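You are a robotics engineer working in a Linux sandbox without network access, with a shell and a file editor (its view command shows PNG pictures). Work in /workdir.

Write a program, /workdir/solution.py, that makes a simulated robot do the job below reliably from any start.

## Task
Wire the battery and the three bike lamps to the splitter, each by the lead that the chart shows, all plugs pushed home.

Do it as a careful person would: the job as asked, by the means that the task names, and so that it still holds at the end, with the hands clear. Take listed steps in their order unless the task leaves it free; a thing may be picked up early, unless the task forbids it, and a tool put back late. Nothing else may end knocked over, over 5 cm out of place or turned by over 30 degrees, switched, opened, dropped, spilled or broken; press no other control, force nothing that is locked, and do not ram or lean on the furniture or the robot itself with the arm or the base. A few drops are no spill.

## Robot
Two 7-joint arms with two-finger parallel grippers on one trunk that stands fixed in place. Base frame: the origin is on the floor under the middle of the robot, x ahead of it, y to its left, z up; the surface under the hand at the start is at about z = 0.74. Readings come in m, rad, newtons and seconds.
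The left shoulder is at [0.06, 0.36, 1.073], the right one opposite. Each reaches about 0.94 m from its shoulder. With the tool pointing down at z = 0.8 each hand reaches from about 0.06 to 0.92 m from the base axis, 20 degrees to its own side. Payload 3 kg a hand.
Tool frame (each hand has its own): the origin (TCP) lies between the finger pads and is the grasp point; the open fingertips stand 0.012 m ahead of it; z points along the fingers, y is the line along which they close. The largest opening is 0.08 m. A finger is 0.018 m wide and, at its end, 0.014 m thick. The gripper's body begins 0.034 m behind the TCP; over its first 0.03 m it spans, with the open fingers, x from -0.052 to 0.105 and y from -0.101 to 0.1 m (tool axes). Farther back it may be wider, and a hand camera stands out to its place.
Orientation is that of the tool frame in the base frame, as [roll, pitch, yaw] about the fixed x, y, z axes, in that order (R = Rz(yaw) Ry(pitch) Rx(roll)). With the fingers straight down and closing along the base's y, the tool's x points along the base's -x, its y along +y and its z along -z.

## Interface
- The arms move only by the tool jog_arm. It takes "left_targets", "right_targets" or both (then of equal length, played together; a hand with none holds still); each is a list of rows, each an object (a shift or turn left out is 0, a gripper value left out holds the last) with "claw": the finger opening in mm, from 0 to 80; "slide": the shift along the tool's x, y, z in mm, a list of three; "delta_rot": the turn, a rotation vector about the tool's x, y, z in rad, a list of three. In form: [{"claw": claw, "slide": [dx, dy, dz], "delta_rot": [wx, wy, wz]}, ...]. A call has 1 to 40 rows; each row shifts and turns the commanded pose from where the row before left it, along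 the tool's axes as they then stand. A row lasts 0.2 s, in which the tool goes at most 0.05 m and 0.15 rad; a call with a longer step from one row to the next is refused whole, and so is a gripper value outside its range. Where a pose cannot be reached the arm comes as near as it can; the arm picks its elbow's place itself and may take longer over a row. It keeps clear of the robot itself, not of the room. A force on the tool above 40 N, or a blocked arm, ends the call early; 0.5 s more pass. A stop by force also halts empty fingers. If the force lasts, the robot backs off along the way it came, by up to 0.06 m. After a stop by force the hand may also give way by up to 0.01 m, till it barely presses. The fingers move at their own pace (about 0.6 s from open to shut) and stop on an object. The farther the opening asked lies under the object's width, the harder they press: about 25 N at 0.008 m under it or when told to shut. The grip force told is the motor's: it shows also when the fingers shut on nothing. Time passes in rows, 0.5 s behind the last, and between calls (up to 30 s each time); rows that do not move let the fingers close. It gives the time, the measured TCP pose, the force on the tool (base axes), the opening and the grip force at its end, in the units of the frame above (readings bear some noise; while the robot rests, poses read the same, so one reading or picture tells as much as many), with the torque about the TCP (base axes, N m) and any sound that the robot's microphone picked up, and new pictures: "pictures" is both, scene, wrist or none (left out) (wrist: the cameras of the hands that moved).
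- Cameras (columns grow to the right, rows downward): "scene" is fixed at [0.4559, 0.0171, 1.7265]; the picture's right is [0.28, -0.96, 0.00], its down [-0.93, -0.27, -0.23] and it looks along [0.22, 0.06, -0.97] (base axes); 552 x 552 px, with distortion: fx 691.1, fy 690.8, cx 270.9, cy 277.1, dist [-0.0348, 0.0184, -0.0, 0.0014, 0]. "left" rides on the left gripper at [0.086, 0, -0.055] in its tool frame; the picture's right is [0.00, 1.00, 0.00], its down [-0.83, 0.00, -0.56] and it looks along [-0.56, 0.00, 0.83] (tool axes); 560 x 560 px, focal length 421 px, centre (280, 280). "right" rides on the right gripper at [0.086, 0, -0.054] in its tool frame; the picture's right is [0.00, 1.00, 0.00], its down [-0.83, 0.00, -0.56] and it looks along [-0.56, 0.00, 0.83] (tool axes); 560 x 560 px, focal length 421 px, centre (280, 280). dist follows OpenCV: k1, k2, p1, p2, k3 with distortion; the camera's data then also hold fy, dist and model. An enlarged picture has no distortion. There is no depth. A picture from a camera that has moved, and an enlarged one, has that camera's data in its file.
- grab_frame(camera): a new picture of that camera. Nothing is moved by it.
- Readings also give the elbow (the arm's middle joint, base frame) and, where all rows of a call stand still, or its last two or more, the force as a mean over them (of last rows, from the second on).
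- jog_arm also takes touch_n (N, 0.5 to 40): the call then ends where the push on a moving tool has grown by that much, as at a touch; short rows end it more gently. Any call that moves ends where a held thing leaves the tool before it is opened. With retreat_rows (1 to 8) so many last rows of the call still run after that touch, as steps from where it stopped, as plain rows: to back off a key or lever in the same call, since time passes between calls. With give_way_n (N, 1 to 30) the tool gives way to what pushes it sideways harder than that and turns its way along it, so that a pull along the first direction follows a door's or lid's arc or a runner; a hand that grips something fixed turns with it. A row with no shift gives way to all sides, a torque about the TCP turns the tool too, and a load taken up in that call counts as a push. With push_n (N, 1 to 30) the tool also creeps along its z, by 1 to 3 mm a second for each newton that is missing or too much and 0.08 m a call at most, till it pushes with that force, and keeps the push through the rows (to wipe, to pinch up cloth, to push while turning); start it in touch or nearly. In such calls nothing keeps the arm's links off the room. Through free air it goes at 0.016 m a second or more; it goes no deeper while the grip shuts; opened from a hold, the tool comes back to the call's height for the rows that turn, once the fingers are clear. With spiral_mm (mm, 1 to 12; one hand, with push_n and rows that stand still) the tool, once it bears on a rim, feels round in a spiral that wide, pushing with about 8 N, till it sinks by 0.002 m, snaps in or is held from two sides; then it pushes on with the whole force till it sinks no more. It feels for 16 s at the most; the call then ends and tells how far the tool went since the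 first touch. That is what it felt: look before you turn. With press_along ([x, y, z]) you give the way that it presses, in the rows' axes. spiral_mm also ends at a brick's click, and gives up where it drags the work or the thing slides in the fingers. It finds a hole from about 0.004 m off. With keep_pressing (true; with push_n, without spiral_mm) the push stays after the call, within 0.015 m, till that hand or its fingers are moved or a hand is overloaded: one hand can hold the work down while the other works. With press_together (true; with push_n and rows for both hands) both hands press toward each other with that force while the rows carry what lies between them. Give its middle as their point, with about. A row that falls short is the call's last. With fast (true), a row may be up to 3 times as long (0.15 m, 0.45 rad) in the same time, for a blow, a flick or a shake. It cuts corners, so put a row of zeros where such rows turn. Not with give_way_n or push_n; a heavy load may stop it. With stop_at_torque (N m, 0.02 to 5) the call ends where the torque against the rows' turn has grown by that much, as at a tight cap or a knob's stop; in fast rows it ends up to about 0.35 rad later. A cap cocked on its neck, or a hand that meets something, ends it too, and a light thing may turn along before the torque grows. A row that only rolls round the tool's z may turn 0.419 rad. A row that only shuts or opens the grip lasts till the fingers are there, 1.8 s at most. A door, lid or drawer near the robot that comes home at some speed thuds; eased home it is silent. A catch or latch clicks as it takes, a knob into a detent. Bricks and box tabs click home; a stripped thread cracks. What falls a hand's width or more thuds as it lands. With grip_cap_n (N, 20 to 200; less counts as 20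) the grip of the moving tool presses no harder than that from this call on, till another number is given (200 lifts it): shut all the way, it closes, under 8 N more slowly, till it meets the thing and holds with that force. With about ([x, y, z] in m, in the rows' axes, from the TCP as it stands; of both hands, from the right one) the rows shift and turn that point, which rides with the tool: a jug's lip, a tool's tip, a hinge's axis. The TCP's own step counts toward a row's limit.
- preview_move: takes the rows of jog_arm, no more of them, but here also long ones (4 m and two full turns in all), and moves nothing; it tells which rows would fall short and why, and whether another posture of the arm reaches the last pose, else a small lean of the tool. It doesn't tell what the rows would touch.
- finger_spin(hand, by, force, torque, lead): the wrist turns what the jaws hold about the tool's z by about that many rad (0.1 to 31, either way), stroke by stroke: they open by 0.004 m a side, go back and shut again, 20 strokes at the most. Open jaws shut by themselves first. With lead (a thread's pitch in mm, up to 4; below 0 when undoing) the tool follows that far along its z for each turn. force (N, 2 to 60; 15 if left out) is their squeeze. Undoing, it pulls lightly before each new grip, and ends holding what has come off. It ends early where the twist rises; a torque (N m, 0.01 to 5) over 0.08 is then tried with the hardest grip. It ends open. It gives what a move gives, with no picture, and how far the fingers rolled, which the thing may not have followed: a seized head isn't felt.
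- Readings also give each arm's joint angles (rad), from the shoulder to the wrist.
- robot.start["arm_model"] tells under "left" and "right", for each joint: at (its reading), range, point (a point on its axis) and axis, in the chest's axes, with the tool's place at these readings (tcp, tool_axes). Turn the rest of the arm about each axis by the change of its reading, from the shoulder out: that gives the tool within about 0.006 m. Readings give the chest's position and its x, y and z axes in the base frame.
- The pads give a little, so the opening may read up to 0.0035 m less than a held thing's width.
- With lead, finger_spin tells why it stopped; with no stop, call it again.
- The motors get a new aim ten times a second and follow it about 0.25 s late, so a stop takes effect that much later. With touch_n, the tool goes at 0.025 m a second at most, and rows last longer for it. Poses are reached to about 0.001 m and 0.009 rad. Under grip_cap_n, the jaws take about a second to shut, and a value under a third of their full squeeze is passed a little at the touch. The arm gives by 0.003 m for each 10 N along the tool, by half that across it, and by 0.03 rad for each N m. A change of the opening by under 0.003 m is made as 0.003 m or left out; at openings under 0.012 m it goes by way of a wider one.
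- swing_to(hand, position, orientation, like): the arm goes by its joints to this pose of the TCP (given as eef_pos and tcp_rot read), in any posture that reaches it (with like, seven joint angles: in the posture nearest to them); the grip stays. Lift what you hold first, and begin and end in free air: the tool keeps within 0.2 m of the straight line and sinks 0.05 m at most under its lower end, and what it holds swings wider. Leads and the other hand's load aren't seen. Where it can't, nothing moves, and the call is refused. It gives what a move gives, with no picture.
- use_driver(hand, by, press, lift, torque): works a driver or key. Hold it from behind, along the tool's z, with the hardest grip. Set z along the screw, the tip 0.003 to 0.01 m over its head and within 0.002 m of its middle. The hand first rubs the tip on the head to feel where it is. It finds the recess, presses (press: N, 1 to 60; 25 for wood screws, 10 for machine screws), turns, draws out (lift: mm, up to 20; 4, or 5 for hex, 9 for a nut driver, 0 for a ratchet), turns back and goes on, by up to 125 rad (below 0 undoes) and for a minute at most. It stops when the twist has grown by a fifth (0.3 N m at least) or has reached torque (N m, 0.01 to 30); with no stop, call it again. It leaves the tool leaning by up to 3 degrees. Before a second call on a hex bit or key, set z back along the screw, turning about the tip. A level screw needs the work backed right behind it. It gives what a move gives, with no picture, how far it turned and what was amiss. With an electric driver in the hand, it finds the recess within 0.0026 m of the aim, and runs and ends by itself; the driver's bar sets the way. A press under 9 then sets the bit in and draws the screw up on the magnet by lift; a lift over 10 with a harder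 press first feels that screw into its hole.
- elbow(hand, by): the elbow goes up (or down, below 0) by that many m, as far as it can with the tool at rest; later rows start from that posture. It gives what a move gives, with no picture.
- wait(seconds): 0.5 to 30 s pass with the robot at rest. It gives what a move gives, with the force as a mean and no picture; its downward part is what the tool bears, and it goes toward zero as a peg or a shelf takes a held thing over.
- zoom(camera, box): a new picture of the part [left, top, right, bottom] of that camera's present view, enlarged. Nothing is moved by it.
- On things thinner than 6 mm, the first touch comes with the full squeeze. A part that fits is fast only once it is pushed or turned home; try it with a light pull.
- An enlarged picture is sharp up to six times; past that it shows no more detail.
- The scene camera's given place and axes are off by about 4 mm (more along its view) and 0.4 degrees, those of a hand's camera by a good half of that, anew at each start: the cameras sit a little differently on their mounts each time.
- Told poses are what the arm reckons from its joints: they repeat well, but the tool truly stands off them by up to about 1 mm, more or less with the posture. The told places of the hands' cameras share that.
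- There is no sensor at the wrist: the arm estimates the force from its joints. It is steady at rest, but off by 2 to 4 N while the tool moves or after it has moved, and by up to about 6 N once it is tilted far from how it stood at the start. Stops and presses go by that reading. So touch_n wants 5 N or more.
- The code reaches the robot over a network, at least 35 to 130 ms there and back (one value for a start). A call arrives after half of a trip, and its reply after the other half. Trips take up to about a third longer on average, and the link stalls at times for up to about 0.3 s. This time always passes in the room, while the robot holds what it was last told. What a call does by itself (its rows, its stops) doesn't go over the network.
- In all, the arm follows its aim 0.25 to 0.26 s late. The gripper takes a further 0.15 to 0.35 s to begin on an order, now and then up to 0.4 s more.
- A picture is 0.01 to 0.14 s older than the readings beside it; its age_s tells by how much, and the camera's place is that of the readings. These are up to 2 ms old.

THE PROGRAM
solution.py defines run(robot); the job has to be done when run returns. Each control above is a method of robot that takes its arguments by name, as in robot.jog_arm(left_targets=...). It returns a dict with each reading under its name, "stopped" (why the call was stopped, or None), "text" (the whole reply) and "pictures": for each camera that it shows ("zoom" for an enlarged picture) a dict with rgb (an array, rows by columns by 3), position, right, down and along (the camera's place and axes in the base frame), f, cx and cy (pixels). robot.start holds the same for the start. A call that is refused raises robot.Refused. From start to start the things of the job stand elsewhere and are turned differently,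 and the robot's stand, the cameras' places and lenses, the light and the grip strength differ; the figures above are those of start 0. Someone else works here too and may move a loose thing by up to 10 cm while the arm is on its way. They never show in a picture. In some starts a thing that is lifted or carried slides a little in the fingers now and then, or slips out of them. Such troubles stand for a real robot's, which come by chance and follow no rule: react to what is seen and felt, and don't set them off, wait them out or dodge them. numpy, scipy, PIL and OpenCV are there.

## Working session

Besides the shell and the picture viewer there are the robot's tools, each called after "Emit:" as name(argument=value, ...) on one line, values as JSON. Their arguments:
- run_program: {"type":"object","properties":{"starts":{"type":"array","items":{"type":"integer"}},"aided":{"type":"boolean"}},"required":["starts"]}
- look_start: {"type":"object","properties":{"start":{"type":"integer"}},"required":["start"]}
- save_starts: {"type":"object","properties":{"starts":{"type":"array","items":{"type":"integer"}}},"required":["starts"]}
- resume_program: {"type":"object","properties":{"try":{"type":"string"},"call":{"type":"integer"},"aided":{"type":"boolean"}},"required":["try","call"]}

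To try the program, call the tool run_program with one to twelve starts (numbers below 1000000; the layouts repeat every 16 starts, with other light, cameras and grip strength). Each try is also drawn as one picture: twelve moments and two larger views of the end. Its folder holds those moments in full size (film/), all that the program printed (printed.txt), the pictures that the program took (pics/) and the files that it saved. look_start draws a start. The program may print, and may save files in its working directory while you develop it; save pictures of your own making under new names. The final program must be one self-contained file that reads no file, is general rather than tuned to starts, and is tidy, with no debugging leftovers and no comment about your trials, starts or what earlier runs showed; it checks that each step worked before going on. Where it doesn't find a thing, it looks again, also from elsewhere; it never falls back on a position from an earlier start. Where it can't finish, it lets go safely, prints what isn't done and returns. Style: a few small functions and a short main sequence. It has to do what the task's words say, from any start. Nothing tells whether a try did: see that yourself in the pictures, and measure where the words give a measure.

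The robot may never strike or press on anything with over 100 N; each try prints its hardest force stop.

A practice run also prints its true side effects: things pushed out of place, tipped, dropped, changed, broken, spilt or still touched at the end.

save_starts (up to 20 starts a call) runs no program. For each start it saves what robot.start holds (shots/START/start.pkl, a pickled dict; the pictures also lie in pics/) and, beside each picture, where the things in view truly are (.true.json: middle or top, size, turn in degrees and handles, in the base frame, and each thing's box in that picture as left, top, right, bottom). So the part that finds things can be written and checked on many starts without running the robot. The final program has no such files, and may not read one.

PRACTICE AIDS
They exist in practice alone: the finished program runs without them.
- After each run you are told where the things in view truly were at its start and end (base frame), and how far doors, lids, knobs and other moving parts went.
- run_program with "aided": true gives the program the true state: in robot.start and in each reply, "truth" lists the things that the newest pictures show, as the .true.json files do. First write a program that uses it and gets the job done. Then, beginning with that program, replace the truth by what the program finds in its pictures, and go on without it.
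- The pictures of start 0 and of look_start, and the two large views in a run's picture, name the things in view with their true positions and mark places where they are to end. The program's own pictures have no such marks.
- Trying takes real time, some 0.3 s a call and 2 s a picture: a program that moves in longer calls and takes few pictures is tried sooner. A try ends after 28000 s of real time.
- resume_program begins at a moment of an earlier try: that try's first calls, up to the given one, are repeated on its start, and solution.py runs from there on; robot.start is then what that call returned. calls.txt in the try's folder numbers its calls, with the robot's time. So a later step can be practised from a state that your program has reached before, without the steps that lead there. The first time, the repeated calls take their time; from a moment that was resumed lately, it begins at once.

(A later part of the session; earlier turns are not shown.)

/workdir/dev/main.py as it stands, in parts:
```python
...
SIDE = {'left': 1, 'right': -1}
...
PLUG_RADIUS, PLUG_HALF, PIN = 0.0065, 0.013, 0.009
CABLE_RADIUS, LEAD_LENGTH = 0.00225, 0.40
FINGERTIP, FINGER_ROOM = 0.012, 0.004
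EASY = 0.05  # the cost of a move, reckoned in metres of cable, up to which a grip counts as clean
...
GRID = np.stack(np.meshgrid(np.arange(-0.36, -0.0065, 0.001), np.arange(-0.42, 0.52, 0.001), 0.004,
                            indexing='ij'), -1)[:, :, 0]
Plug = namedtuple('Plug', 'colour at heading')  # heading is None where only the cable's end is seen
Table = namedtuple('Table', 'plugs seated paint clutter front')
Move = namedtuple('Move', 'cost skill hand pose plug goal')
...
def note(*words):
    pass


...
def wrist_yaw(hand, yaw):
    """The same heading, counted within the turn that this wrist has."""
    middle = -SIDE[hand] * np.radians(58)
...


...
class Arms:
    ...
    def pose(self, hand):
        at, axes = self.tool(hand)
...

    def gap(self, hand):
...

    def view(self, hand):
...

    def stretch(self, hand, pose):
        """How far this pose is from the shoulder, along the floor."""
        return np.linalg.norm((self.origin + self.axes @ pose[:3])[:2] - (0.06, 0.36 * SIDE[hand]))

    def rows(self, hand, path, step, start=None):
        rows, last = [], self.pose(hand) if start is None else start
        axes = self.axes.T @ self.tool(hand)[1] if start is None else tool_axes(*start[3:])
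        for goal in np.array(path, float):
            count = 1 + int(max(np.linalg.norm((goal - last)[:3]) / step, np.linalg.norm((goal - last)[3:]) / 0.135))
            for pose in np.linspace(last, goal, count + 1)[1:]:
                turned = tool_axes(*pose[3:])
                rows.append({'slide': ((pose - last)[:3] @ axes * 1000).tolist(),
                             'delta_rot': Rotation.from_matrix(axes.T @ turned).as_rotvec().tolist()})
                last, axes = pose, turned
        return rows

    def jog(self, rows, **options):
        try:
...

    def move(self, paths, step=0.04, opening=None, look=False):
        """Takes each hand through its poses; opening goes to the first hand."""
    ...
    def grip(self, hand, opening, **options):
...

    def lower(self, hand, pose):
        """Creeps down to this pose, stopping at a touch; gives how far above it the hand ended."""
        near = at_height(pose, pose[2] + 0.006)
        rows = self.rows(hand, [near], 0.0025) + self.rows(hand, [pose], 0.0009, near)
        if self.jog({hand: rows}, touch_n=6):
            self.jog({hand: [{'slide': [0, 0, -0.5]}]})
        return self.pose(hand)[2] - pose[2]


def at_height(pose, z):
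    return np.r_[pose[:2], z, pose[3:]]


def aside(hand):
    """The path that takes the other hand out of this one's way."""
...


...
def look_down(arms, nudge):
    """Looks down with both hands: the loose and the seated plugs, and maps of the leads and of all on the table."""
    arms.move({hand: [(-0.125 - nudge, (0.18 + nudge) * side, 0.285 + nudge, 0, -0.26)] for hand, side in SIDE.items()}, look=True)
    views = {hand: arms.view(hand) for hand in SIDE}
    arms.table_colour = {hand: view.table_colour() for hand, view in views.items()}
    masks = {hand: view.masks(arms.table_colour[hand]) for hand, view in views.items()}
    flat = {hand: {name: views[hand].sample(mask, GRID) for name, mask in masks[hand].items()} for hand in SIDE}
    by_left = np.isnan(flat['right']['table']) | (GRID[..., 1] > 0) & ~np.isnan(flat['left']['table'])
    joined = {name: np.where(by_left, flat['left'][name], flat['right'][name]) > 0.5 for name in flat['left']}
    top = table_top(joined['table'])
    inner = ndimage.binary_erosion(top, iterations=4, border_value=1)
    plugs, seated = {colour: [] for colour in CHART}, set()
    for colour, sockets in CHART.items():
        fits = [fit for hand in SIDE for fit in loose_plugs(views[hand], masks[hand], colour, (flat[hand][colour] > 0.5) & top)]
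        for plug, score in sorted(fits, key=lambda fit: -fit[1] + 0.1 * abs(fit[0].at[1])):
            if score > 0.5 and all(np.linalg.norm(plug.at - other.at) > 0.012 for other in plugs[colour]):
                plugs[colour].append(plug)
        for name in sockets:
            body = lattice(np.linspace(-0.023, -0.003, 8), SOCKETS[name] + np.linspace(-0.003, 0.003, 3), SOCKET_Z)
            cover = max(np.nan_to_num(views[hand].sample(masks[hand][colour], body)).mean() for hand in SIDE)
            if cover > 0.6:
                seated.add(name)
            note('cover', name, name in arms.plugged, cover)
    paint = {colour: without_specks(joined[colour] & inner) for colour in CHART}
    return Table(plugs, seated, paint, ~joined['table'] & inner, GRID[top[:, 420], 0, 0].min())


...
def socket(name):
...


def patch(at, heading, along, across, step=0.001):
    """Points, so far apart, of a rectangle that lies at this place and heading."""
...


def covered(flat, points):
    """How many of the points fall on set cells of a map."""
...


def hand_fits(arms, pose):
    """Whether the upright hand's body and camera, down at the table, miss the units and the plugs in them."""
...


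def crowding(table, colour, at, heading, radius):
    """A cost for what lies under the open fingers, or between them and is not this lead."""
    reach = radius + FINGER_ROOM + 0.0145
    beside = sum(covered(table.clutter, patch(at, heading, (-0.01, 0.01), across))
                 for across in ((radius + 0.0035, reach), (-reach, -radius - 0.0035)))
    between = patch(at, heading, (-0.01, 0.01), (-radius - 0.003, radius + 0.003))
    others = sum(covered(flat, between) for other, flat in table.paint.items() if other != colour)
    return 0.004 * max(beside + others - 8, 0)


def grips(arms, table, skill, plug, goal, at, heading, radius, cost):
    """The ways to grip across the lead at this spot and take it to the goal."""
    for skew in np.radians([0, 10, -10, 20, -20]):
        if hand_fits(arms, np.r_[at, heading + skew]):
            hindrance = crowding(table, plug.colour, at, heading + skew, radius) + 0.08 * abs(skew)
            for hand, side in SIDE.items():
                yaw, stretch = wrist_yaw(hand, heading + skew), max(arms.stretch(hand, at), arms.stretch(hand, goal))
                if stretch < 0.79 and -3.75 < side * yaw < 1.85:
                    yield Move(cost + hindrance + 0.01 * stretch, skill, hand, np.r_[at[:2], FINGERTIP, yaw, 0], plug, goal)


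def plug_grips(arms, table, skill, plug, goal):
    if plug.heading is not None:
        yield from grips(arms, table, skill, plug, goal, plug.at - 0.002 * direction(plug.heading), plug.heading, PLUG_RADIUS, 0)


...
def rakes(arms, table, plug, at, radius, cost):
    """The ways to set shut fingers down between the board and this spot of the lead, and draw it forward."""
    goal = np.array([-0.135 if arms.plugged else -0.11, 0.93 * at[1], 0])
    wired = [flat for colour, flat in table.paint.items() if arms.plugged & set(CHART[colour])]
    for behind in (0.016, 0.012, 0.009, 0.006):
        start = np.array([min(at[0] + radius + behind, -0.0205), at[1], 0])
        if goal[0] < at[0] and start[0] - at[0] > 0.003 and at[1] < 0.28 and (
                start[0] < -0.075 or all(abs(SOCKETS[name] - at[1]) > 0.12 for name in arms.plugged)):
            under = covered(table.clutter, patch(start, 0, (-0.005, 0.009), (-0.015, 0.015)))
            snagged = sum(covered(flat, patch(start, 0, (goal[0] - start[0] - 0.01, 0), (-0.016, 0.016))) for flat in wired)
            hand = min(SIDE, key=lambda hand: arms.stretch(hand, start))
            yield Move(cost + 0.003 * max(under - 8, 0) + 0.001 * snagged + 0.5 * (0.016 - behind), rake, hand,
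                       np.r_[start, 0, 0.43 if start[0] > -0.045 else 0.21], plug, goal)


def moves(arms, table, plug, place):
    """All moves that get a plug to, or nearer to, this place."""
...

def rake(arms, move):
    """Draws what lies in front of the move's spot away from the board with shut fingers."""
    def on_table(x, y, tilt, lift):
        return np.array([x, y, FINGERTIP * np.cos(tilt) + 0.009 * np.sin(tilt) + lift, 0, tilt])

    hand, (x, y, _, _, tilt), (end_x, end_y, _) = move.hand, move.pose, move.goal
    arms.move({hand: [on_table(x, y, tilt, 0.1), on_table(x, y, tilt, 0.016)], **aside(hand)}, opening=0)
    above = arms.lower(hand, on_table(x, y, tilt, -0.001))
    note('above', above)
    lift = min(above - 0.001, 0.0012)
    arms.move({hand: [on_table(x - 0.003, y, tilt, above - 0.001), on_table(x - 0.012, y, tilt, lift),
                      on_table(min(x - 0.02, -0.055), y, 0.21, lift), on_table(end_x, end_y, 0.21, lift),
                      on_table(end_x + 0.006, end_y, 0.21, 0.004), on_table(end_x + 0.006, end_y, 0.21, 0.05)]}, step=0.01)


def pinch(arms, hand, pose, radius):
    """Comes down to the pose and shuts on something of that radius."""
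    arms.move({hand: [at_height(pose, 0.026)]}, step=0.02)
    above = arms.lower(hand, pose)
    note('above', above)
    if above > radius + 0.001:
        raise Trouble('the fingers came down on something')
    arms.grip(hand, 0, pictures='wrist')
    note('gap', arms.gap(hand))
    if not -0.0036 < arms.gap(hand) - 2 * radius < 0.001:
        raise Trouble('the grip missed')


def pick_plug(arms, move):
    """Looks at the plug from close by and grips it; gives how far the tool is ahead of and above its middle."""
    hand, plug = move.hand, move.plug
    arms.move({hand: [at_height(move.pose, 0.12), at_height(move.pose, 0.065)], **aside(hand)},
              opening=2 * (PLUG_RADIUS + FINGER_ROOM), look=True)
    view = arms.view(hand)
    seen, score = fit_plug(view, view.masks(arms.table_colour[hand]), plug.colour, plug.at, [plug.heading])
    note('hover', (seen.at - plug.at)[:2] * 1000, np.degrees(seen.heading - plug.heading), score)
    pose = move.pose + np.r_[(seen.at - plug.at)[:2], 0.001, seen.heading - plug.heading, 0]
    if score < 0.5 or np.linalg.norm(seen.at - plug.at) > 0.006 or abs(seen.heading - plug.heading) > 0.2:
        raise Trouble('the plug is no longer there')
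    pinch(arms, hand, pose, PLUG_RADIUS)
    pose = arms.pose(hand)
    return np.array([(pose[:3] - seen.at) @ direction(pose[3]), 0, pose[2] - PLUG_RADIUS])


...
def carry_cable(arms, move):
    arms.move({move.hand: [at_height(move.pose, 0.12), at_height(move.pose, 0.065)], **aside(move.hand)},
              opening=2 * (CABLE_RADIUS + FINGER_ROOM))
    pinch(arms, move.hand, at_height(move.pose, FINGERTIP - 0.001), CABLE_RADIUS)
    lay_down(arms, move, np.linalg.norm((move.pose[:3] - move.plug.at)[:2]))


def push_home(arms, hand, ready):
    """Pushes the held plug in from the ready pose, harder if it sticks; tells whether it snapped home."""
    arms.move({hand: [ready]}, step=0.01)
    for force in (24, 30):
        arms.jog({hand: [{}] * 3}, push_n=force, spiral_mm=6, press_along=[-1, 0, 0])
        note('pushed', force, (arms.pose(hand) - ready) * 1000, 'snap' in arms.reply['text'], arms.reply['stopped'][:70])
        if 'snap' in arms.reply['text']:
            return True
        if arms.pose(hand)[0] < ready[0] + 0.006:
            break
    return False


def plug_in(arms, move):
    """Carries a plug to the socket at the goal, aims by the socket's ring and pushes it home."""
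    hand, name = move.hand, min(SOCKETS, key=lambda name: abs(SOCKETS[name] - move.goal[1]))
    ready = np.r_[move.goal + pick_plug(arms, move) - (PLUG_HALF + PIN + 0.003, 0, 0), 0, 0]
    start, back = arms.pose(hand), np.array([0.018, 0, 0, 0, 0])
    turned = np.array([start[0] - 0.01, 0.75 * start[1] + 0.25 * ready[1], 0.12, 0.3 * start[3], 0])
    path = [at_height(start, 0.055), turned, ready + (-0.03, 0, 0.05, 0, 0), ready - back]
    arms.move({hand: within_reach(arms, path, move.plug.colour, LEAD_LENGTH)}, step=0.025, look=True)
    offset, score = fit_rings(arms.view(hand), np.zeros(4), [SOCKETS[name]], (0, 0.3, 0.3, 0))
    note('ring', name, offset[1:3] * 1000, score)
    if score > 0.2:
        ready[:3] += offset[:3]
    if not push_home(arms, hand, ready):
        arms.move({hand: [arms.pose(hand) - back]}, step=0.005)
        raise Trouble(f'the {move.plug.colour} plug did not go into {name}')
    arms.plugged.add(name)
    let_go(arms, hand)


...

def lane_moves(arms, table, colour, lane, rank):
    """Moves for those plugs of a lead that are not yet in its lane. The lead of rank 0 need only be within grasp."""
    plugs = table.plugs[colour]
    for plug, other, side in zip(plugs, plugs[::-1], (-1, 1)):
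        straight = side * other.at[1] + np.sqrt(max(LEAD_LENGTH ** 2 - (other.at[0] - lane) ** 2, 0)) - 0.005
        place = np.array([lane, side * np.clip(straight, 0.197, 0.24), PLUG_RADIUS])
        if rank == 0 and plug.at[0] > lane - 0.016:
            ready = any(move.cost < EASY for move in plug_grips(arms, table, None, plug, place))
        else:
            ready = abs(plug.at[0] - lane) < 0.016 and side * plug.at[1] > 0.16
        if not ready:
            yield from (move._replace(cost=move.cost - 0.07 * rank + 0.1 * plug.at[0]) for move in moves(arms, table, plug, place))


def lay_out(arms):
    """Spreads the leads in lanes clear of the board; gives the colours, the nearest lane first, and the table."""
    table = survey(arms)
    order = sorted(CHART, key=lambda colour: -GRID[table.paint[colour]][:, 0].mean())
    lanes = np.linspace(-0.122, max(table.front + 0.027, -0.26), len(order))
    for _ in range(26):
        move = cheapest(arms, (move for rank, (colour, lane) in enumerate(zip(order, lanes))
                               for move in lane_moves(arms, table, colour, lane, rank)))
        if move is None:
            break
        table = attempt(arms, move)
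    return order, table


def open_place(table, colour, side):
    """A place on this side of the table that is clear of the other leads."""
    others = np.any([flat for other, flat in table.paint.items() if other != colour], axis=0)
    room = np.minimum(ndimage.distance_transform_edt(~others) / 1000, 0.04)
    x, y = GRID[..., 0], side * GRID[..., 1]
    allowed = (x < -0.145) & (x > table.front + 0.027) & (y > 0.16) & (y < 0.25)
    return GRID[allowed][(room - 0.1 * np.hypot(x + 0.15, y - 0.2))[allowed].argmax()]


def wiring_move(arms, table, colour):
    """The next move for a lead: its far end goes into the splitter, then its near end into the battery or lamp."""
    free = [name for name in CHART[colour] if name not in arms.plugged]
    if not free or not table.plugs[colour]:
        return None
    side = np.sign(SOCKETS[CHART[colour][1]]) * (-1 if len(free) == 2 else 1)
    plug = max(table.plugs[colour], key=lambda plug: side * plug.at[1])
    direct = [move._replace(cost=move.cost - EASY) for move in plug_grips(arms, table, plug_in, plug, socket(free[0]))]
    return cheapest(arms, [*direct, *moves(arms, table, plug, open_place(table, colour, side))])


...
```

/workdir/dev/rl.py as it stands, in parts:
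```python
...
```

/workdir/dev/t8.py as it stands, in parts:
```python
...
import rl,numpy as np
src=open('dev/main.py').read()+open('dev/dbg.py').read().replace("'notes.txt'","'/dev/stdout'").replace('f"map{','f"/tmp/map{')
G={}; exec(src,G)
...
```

```bash
cd /workdir && python3 - <<'EOF'
s=open('dev/main.py').read()
def rep(a,b,n=1):
    global s
    assert s.count(a)>=1,a
    s=s.replace(a,b)
def block(start,end,new):
    global s
    a=s.index(start); b=s.index(end,a)
    s=s[:a]+new+s[b:]
block("    def stretch(","    def rows(",'''    def stretch(self, hand, *points):
        """How far the farthest of these points is from the shoulder, along the floor."""
        shoulder = (np.array([0.06, 0.36 * SIDE[hand], 0]) - self.origin) @ self.axes
        return np.max(np.broadcast_arrays(*(np.linalg.norm((point - shoulder)[..., :2], axis=-1) for point in points)), axis=0)

''')
block("    def lower(","def at_height",'''    def lower(self, hand, pose, beyond=0.0):
        """Creeps down to the pose or so far beyond it, and backs off from a touch; gives how far above it that was."""
        near = at_height(pose, pose[2] + 0.006)
        rows = self.rows(hand, [near], 0.0025) + self.rows(hand, [at_height(pose, pose[2] - beyond)], 0.0009, near)
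        touched = self.jog({hand: rows}, touch_n=6)
        above = self.pose(hand)[2] - pose[2]
        if touched:
            self.jog({hand: [{'slide': [0, 0, -1]}]})
        return above


''')
rep("Table = namedtuple('Table', 'plugs seated paint clutter front')","Table = namedtuple('Table', 'plugs seated paint clutter bulky front')")
rep("""    return Table(plugs, seated, paint, ~joined['table'] & inner, GRID[top[:, 420], 0, 0].min())""",
"""    clutter = ~joined['table'] & inner
    bulky = cv2.morphologyEx(clutter.view(np.uint8), cv2.MORPH_OPEN, cv2.getStructuringElement(cv2.MORPH_ELLIPSE, (11, 11))) > 0
    return Table(plugs, seated, paint, clutter, bulky, GRID[top & (abs(GRID[..., 1]) < 0.01), 0].min())""")
block("def crowding(","def plug_grips",'''def crowding(table, colour, at, heading, radius):
    """How many square millimetres of other cables, and of bulkier things, lie under or between the open fingers."""
    reach = radius + FINGER_ROOM + 0.0145
    beside = np.vstack([patch(at, heading, (-0.01, 0.01), across) for across in ((radius + 0.0035, reach), (-reach, -radius - 0.0035))])
    between = patch(at, heading, (-0.01, 0.01), (-radius - 0.003, radius + 0.003))
    others = sum(covered(flat, between) for other, flat in table.paint.items() if other != colour)
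    return max(covered(table.clutter, beside) + others - 8, 0), max(covered(table.bulky, beside) - 4, 0)


def grips(arms, table, skill, plug, goal, at, heading, radius, cost):
    """The ways to grip across the lead at this spot and take it to the goal."""
    for skew in np.radians([0, 10, -10, 20, -20]):
        if hand_fits(arms, np.r_[at, heading + skew]):
            cables, bulk = crowding(table, plug.colour, at, heading + skew, radius)
            hindrance = (0.0006 if skill is carry_plug else 0.003) * cables + 0.005 * bulk + 0.08 * abs(skew)
            for hand, side in SIDE.items():
                yaw, stretch = wrist_yaw(hand, heading + skew), arms.stretch(hand, at, goal)
                if stretch < REACH and -3.75 < side * yaw < 1.85:
                    yield Move(cost + hindrance + 0.01 * stretch, skill, hand, np.r_[at[:2], FINGERTIP, yaw, 0], plug, goal)


''')
rep("FINGERTIP, FINGER_ROOM = 0.012, 0.004","FINGERTIP, FINGER_ROOM, REACH = 0.012, 0.004, 0.79")
rep("if goal[0] < at[0] and","if goal[0] < at[0] - 0.005 and")
rep("""                       np.r_[start, 0, 0.43 if start[0] > -0.045 else 0.21], plug, goal)""","""                       np.r_[start, 0, 0], plug, goal)""")
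block("def rake(arms, move)","def pinch",'''def rake(arms, move):
    """Draws what lies in front of the move's spot away from the board with shut fingers.

    Near the board the hand leans back to miss the units; it stands up as it goes, so that nothing wedges under it.
    """
    def on_table(x, y, lift):
        tilt = np.interp(x, (-0.062, -0.042, -0.024), (0, 0.24, 0.43))
        return np.array([x, y, FINGERTIP * np.cos(tilt) + 0.009 * np.sin(tilt) + lift, 0, tilt])

    hand, start = move.hand, move.pose[:2]
    arms.move({hand: [on_table(*start, 0.1), on_table(*start, 0.016)], **aside(hand)}, opening=0)
    above = arms.lower(hand, on_table(*start, 0), 0.004)
    note('above', above)
    way = np.linspace(start, move.goal[:2], 12)
    lifts = np.interp(range(len(way)), (0, 2), (above, min(above, 0.0007))) + 0.0012
    arms.move({hand: [on_table(*spot, lift) for spot, lift in zip(way, lifts)]
               + [on_table(*way[-1] + (0.006, 0), lift) for lift in (0.004, 0.025, 0.05)]}, step=0.03)


''')
rep("""def pinch(arms, hand, pose, radius):
    \"\"\"Comes down to the pose and shuts on something of that radius.\"\"\"
    arms.move({hand: [at_height(pose, 0.026)]}, step=0.02)
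    above = arms.lower(hand, pose)
    note('above', above)
    if above > radius + 0.001:""","""def pinch(arms, hand, pose, radius, beyond=0.0):
    \"\"\"Comes down to the pose, or feels for the table beyond it, and shuts on something of that radius.\"\"\"
    arms.move({hand: [at_height(pose, 0.026)]}, step=0.02)
    above = arms.lower(hand, pose, beyond)
    note('above', above)
    if above > max(radius - 0.002, 0.002):""")
rep("pinch(arms, move.hand, at_height(move.pose, FINGERTIP - 0.001), CABLE_RADIUS)","pinch(arms, move.hand, move.pose, CABLE_RADIUS, 0.004)")
rep("(seen.at - plug.at)[:2], 0.001,","(seen.at - plug.at)[:2], 0.0012,")
block("def push_home(","def plug_in(",'''def push_home(arms, hand, ready):
    """Pushes the held plug in from the ready pose; tells whether it snapped home.

    The grip slides under a hard push, so a plug that sticks half way is pushed on from behind its shoulder.
    """
    arms.move({hand: [ready]}, step=0.01)
    arms.jog({hand: [{}] * 3}, push_n=FIRST, spiral_mm=6, press_along=[-1, 0, 0])
    note('pushed', 1, (arms.pose(hand) - ready) * 1000, 'snap' in arms.reply['text'], arms.reply['stopped'][30:70])
    if 'snap' not in arms.reply['text'] and arms.pose(hand)[0] > ready[0] + 0.007:
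        arms.grip(hand, 0.017)
        arms.move({hand: [np.r_[-0.042, arms.pose(hand)[1], ready[2:]]]}, step=0.006, look=True)
        arms.grip(hand, 0, pictures='wrist')
        arms.jog({hand: [{}] * 12}, push_n=26, press_along=[-1, 0, 0], pictures='wrist')
        note('pushed', 2, arms.pose(hand) * 1000, 'snap' in arms.reply['text'], arms.gap(hand), arms.reply['stopped'])
    return 'snap' in arms.reply['text']


''')
rep("- (PLUG_HALF + PIN + 0.003, 0, 0), 0, 0]","+ (-PLUG_HALF - PIN - 0.003, 0, 0.0007), 0, 0]")
rep("        ready[:3] += offset[:3]","        ready[1] += offset[1]")
rep("EASY = ","FIRST = 10\nEASY = ")
block("def lane_moves(","def lay_out(",'''def lane_moves(arms, table, colour, lane, rank):
    """Moves for those plugs of a lead that are not yet in its lane. The lead of rank 0 need only be within grasp."""
    plugs = table.plugs[colour]
    for plug, other, side in zip(plugs, plugs[::-1], (-1, 1)):
        end = LEAD_LENGTH / 2 + 0.024 * side * (-1) ** rank  # staggered, so that no two plugs lie side by side
        straight = side * other.at[1] + np.sqrt(max(LEAD_LENGTH ** 2 - (other.at[0] - lane) ** 2, 0)) - 0.005
        place = np.array([lane, side * np.clip(straight, end, 0.245), PLUG_RADIUS])
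        if rank == 0 and plug.at[0] > lane - 0.016:
            ready = any(move.cost < EASY for move in plug_grips(arms, table, plug_in, plug, place))
        else:
            ready = abs(plug.at[0] - lane) < 0.016 and abs(side * plug.at[1] - end) < 0.018
        if not ready:
            yield from (move._replace(cost=move.cost - 0.07 * rank + 0.1 * plug.at[0]) for move in moves(arms, table, plug, place))


''')
block("def open_place(","def wiring_move(",'''def open_place(arms, table, colour, side, target):
    """A place on this side that is clear of the other leads, and from where one hand reaches the target."""
    others = np.any([flat for other, flat in table.paint.items() if other != colour], axis=0)
    room = np.minimum(ndimage.distance_transform_edt(~others) / 1000, 0.04)
    x, y = GRID[..., 0], side * GRID[..., 1]
    too_far = np.min([arms.stretch(hand, GRID, target) for hand in SIDE], axis=0) > REACH - 0.015
    allowed = (x < -0.145) & (x > table.front + 0.027) & (y > 0.1) & (y < 0.245)
    return GRID[allowed][(room - 0.1 * np.hypot(x + 0.15, y - 0.2) - too_far)[allowed].argmax()]


''')
rep("open_place(table, colour, side))","open_place(arms, table, colour, side, socket(free[0])))")
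open('dev/main.py','w').write(s)
EOF
python3 dev/t8.py runs/007_start1 0 9 19 | cut -c1-150; cat dev/main.py dev/dbg.py > solution.py
```

```text
[0s #0] map 0 r(-73,-159,-91) r(-55,244,88) y(-187,-223,-90) y(-185,180,90) b(-20,-228,-90) b(-22,175,90) w(-64,-259,-81) w(-115,142,96)
[0s #0] move rake L c=0.20 b(-22,175,90) at(-20,52,0) to(-110,49)
[0s #0] move rake R c=0.00 r(-73,-159,-91) at(-50,-151,0) to(-110,-140)
[0s #0] move carry_plug L c=-0.15 w(-115,142,96) at(-115,140,96) to(-195,224)
[0s #0] move carry_plug R c=-0.22 y(-187,-223,-90) at(-187,-221,-90) to(-232,-224)
[0s #0] map 1 r(-159,-203,-98) r(-159,199,93) y(-230,-206,-95) y(-232,198,91) b(-20,-213,-68) b(-53,154,50) w(-203,-198,-100) w(-200,193,112)
[0s #0] move rake R c=0.12 b(-20,-213,-68) at(-20,-173,0) to(-110,-161)
[0s #0] move carry_plug L c=-0.08 r(-159,199,93) at(-159,197,93) to(-159,192)
[0s #0] move carry_plug R c=-0.14 w(-200,193,112) at(-199,192,122) to(-195,224)
[0s #0] move carry_cable R c=-0.16 y(-230,-206,-95) at(-226,-164,-93) to(-232,-224)
[0s #0] cover IN False 1.0000
[0s #0] cover battery False 1.0000
[0s #0] cover BAR False 1.0000
[0s #0] cover bar lamp False 1.0000
[0s #0] cover HELMET False 1.0000
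[0s #0] map 2 y(-230,-206,-90) y(-232,199,90) w(-203,-207,-78)
[0s #0] move carry_cable R c=0.23 y(-230,-206,-90) at(-230,-9,-103) to(-150,-200)
[0s #0] move carry_cable L c=0.22 w(-203,-207,-78) at(-207,-21,-140) to(-150,-200)
plugged set() time 1.0157723426818848 0.754096269607544
plugged set() time 1.2791848182678223 1.2308683395385742
plugged {'battery', 'IN', 'HELMET', 'bar lamp', 'BAR'} time 0.5692505836486816 0.43320250511169434
```

Emit:
run_program(starts=[4,5,6,7], aided=true)

```text
start 4: the program ran to its end; ended at 1055 s after 447 calls; force stops 2, the hardest at 40 N; side effects: ls yellow lead b is still touched; picture: runs/010_start4/film.png
truly, at the start (base frame, m): blue lead middle [0.683, -0.102, 0.743]; blue plug middle [0.695, 0.1, 0.746], turned -5.0 degrees; blue plug middle [0.678, -0.303, 0.746], turned 179.0 degrees; red lead middle [0.665, -0.033, 0.743]; red plug middle [0.687, 0.167, 0.746], turned -7.0 degrees; red plug middle [0.645, -0.234, 0.746], turned 174.0 degrees; white lead middle [0.581, -0.008, 0.743]; white plug middle [0.642, 0.184, 0.746], turned -16.0 degrees; white plug middle [0.522, -0.201, 0.746], turned 165.0 degrees; yellow lead middle [0.547, -0.11, 0.744]; yellow plug middle [0.565, 0.09, 0.746], turned -14.0 degrees; yellow plug middle [0.535, -0.312, 0.746], turned 172.0 degrees; pedal platform middle [0.727, 0.36, 0.81], turned -90.0 degrees; spindle nut middle [0.644, 0.39, 0.763], turned -90.0 degrees
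truly, at the end (base frame, m): blue lead middle [0.565, -0.145, 0.744]; blue plug middle [0.649, -0.084, 0.747], turned -111.0 degrees; red lead middle [0.554, -0.008, 0.751]; red plug middle [0.56, 0.141, 0.747], turned -41.0 degrees; red plug middle [0.698, -0.051, 0.781], turned -89.0 degrees; white plug middle [0.699, -0.088, 0.782], turned -91.0 degrees; yellow lead middle [0.523, -0.007, 0.753]; yellow plug middle [0.476, 0.117, 0.747], turned -34.0 degrees; yellow plug middle [0.694, -0.013, 0.781], turned -90.0 degrees; wiring chart middle [0.916, -0.136, 0.873], turned -86.0 degrees; spindle nut middle [0.644, 0.39, 0.763], turned -90.0 degrees; pedal platform middle [0.727, 0.36, 0.81], turned -90.0 degrees
CRASH  584, in push_home
    note('pushed', 1, (arms.pose(hand) - ready) * 1000, 'snap' in arms.reply['text'], arms.reply['stopped'][30:70])
                                                                                      ~~~~~~~~~~~~~~~~~~~~~^^^^^^^
TypeError: 'NoneType' object is not subscriptable

start 5: the program ran to its end; ended at 1865 s after 775 calls; force stops 3, the hardest at 40 N; side effects: ls red lead a on the floor; ls red lead b on the floor; ls white lead a on the floor; ls white lead b on the floor; ls yellow lead a on the floor; ls yellow lead b on the floor; picture: runs/010_start5/film.png
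truly, at the start (base frame, m): blue lead middle [0.739, 0.109, 0.743]; blue plug middle [0.732, 0.311, 0.746], turned 2.0 degrees; blue plug middle [0.745, -0.092, 0.746], turned -178.0 degrees; red lead middle [0.708, 0.199, 0.743]; red plug middle [0.714, 0.401, 0.746], turned -1.0 degrees; red plug middle [0.704, -0.003, 0.746], turned 179.0 degrees; white lead middle [0.626, 0.017, 0.743]; white plug middle [0.647, 0.218, 0.746], turned -6.0 degrees; white plug middle [0.605, -0.184, 0.746], turned 173.0 degrees; yellow lead middle [0.609, 0.126, 0.743]; yellow plug middle [0.623, 0.326, 0.746], turned -3.0 degrees; yellow plug middle [0.562, -0.069, 0.746], turned 156.0 degrees; pedal platform middle [0.777, 0.51, 0.81], turned -90.0 degrees; spindle nut middle [0.694, 0.54, 0.763], turned -90.0 degrees
truly, at the end (base frame, m): blue lead middle [0.645, -0.001, 0.771]; blue plug middle [0.748, 0.023, 0.782], turned 83.0 degrees; blue plug middle [0.749, -0.053, 0.782], turned -88.0 degrees; red lead middle [0.488, -0.104, 0.009]; red plug middle [0.316, -0.049, 0.007], turned -79.0 degrees; red plug middle [0.581, -0.26, 0.007], turned 18.0 degrees; white lead middle [0.482, 0.295, 0.004]; white plug middle [0.382, 0.121, 0.007], turned -25.0 degrees; yellow lead middle [0.48, 0.005, 0.008]; yellow plug middle [0.487, -0.157, 0.007], turned 21.0 degrees; yellow plug middle [0.471, 0.001, 0.007], turned -42.0 degrees; pedal platform middle [0.777, 0.51, 0.81], turned -90.0 degrees; spindle nut middle [0.694, 0.54, 0.763], turned -90.0 degrees
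Not plugged in: battery, tail lamp, TAIL, IN, HELMET, helmet lamp

start 6: the program ran to its end; ended at 1122 s after 459 calls; force stops 1, the hardest at 40 N; side effects: ls yellow lead b is still touched; picture: runs/010_start6/film.png
truly, at the start (base frame, m): blue lead middle [0.585, 0.01, 0.743]; blue plug middle [0.596, 0.211, 0.746], turned -3.0 degrees; blue plug middle [0.573, -0.192, 0.746], turned 177.0 degrees; red lead middle [0.534, 0.043, 0.743]; red plug middle [0.528, 0.245, 0.746], turned 2.0 degrees; red plug middle [0.54, -0.159, 0.746], turned -178.0 degrees; white lead middle [0.488, -0.068, 0.744]; white plug middle [0.411, 0.11, 0.746], turned 41.0 degrees; white plug middle [0.502, -0.266, 0.746], turned -179.0 degrees; yellow lead middle [0.494, 0.12, 0.743]; yellow plug middle [0.514, 0.321, 0.746], turned -6.0 degrees; yellow plug middle [0.474, -0.081, 0.746], turned 174.0 degrees; pedal platform middle [0.627, 0.41, 0.81], turned -90.0 degrees; wiring chart middle [0.794, -0.006, 0.873], turned -93.0 degrees; spindle nut middle [0.544, 0.44, 0.763], turned -90.0 degrees
truly, at the end (base frame, m): blue lead middle [0.498, -0.114, 0.769]; red lead middle [0.449, -0.021, 0.755]; red plug middle [0.448, 0.177, 0.747], turned -180.0 degrees; white lead middle [0.388, -0.045, 0.743]; white plug middle [0.39, 0.157, 0.747], turned -2.0 degrees; yellow lead middle [0.444, 0.024, 0.756]; yellow plug middle [0.414, 0.151, 0.747], turned -28.0 degrees; yellow plug middle [0.594, 0.037, 0.781], turned -89.0 degrees; wiring chart middle [0.794, -0.006, 0.873], turned -93.0 degrees; spindle nut middle [0.544, 0.44, 0.763], turned -90.0 degrees; pedal platform middle [0.627, 0.41, 0.81], turned -90.0 degrees
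CRASH  584, in push_home
    note('pushed', 1, (arms.pose(hand) - ready) * 1000, 'snap' in arms.reply['text'], arms.reply['stopped'][30:70])
                                                                                      ~~~~~~~~~~~~~~~~~~~~~^^^^^^^
TypeError: 'NoneType' object is not subscriptable

start 7: the program ran to its end; ended at 2059 s after 879 calls; force stops 0; side effects: ls blue lead is still touched; picture: runs/010_start7/film.png
truly, at the start (base frame, m): blue lead middle [0.638, -0.036, 0.743]; blue plug middle [0.638, 0.166, 0.746], turned 0.0 degrees; blue plug middle [0.637, -0.237, 0.746], turned 180.0 degrees; red lead middle [0.55, -0.006, 0.744]; red plug middle [0.559, 0.195, 0.746], turned 6.0 degrees; red plug middle [0.563, -0.203, 0.746], turned -159.0 degrees; white lead middle [0.598, -0.137, 0.743]; white plug middle [0.603, 0.065, 0.746], turned -1.0 degrees; white plug middle [0.594, -0.339, 0.746], turned 180.0 degrees; yellow lead middle [0.569, -0.071, 0.744]; yellow plug middle [0.541, 0.128, 0.746], turned -1.0 degrees; yellow plug middle [0.611, -0.268, 0.747], turned -172.0 degrees; pedal platform middle [0.677, 0.36, 0.81], turned -90.0 degrees; spindle nut middle [0.594, 0.39, 0.763], turned -90.0 degrees
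truly, at the end (base frame, m): blue lead middle [0.523, -0.001, 0.795]; blue plug middle [0.596, -0.111, 0.752], turned -9.0 degrees; blue plug middle [0.484, 0.015, 0.761], turned 51.0 degrees; red lead middle [0.477, -0.009, 0.748]; red plug middle [0.37, -0.017, 0.624], turned 93.0 degrees; red plug middle [0.648, -0.051, 0.782], turned -90.0 degrees; white lead middle [0.53, -0.05, 0.782]; white plug middle [0.648, -0.089, 0.781], turned -77.0 degrees; white plug middle [0.504, -0.156, 0.755], turned -35.0 degrees; yellow lead middle [0.399, -0.256, 0.627]; yellow plug middle [0.4, -0.25, 0.434], turned 58.0 degrees; yellow plug middle [0.459, -0.199, 0.747], turned -55.0 degrees; orange t-shirt middle [0.577, -0.678, 0.742], its own corners (two of the hem, then the upper outer ends) [[0.808, -0.845, 0.742], [0.808, -0.512, 0.742], [0.462, -0.426, 0.743], [0.462, -0.93, 0.743]], the middle of its top edge [0.374, -0.678, 0.742], 100% lying open; pedal platform middle [0.677, 0.36, 0.81], turned -90.0 degrees; spindle nut middle [0.594, 0.39, 0.763], turned -90.0 degrees; wiring chart middle [0.868, -0.077, 0.873], turned -86.0 degrees
Stopped: the left hand fell short
Not plugged in: battery, tail lamp, TAIL, BAR, bar lamp, helmet lamp
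```

```bash
cd /workdir && for s in 4 5 6 7; do echo "== $s"; grep -E 'pushed|trouble' runs/010_start$s/notes.txt | head -14 | cut -c1-135; done
```

```text
== 4
[20s #7] trouble the grip missed
[312s #126] pushed 1 [ 9.4  0.1 -2.5 -7.5 -4. ] False  it sank and bears again, or is held fro
[318s #130] pushed 2 [-40.3 -55.1  45.8   1.7 -19. ] False 0.0065 None
[320s #131] trouble the right hand fell short
[352s #144] pushed 1 [ 8.8 -0.1 -0.8 -1.5 -0. ] False  it sank and bears again, or is held fro
[359s #148] pushed 2 [-40.2 -55.3  45.7   0.6 -17. ] False 0.0059 None
[360s #149] trouble the right hand fell short
[417s #172] pushed 1 [  7.6  -0.2  -0.4   7.6 -16. ] False  it sank and bears again, or is held fro
[424s #176] pushed 2 [-40.3 -56.5  45.    1.7 -26. ] False 0.0062 None
[425s #177] trouble the right hand fell short
[459s #191] pushed 1 [ 8.9 -0.6 -0.7  1.6  5. ] False  it sank and bears again, or is held fro
[466s #195] pushed 2 [-40.9 -55.5  46.7   1.7 -23. ] False 0.0056 None
[467s #196] trouble the right hand fell short
[542s #226] pushed 1 [  8.7   0.1  -0.6 -10.6   3. ] False  it sank and bears again, or is held fro
== 5
[228s #90] trouble stopped in row 7 (right hand): the force on the tool passed its limit at 40 N (the readings are from after the stop)
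[273s #105] pushed 1 [10.1 -0.9 -0.2 11.3 -7. ] False it sank and bears again, or is held from
[280s #109] pushed 2 [-40.6 -58.1  43.9   2.1 -17. ] False 0.0059 None
[282s #110] trouble the left hand fell short
[316s #123] pushed 1 [ 10.3   0.7  -1.  -22.7  -3. ] False it sank and bears again, or is held from
[323s #127] pushed 2 [-37.4 -56.7  47.6   0.2 -17. ] True 0.0061 None
[326s #129] trouble the left hand fell short
[354s #139] pushed 1 [ 9.6 -0.1 -1.3  7.4  4. ] False  it sank and bears again, or is held fro
[360s #143] pushed 2 [ -40.6 -130.    43.2    2.3  -25. ] False 0.0061 None
[362s #144] trouble the right hand fell short
[416s #168] pushed 1 [ 11.   -0.3  -1.   14.4 -14. ] False  it sank and bears again, or is held fro
[423s #172] pushed 2 [ -41.2 -129.7   44.1    1.4  -25. ] False 0.0059 None
[425s #173] trouble the right hand fell short
[482s #197] pushed 1 [ 12.9  -0.2   0.5  16.6 -30. ] False  it sank and bears again, or is held fro
== 6
[478s #199] pushed 1 [ 7.6 -0.3 -0.8 12.  -7. ] False it sank and bears again, or is held from
[485s #203] pushed 2 [-40.5 -58.7  45.1  -0.  -21. ] False 0.0068 None
[487s #204] trouble the left hand fell short
[519s #217] pushed 1 [  8.5  -0.   -0.5  10.1 -14. ] False  it sank and bears again, or is held fro
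[526s #221] pushed 2 [-36.1 -55.   47.8   4.2 -18. ] True 0.0068 None
[530s #223] trouble the right hand fell short
[557s #233] pushed 1 [ 8.9  0.2 -1.1 -2.1  3. ] False  it sank and bears again, or is held fro
[564s #237] pushed 2 [ -41.2 -130.8   45.     1.1  -22. ] False 0.0062 None
[565s #238] trouble the right hand fell short
[625s #260] pushed 1 [12.9 -0.  -6.3  8.1 -8. ] False  it sank and bears again, or is held fro
[632s #264] pushed 2 [ -40.5 -131.2   44.6    1.1  -21. ] False 0.0062 None
[633s #265] trouble the right hand fell short
[668s #277] pushed 1 [ 13.2  -0.8  -0.6  34.3 -18. ] True  it sank and bears again, or is held fro
[698s #287] pushed 1 [ 9.7  0.1 -1.5 -7.1 -7. ] False  it sank and bears again, or is held fro
== 7
[96s #41] trouble the fingers came down on something
[323s #132] pushed 1 [ 6.8 -0.4 -0.7  6.  -5. ] False  it sank and bears again, or is held fro
[324s #133] trouble the blue plug did not go into BAR
[416s #172] pushed 1 [ 8.  -0.3 -0.6  8.  -0. ] False  it sank and bears again, or is held fro
[423s #176] pushed 2 [-41.3 -56.2  45.3   1.  -22. ] False 0.0058 None
[425s #177] trouble the right hand fell short
[483s #201] pushed 1 [  7.    0.6  -1.4 -13.2  -5. ] False  it sank and bears again, or is held fro
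[484s #202] trouble the blue plug did not go into BAR
[547s #231] trouble the fingers came down on something
[601s #251] pushed 1 [ 7.6  0.2 -0.8 -4.2 -4. ] False  it sank and bears again, or is held fro
[608s #255] pushed 2 [-41.3 -17.   45.2   3.  -17. ] False 0.0061 None
[609s #256] trouble the right hand fell short
[672s #278] pushed 1 [  8.   -0.3  -0.2  10.1 -12. ] False  it sank and bears again, or is held fro
[679s #282] pushed 2 [-40.2 -17.5  43.9   4.2 -23. ] False 0.0065 None
```

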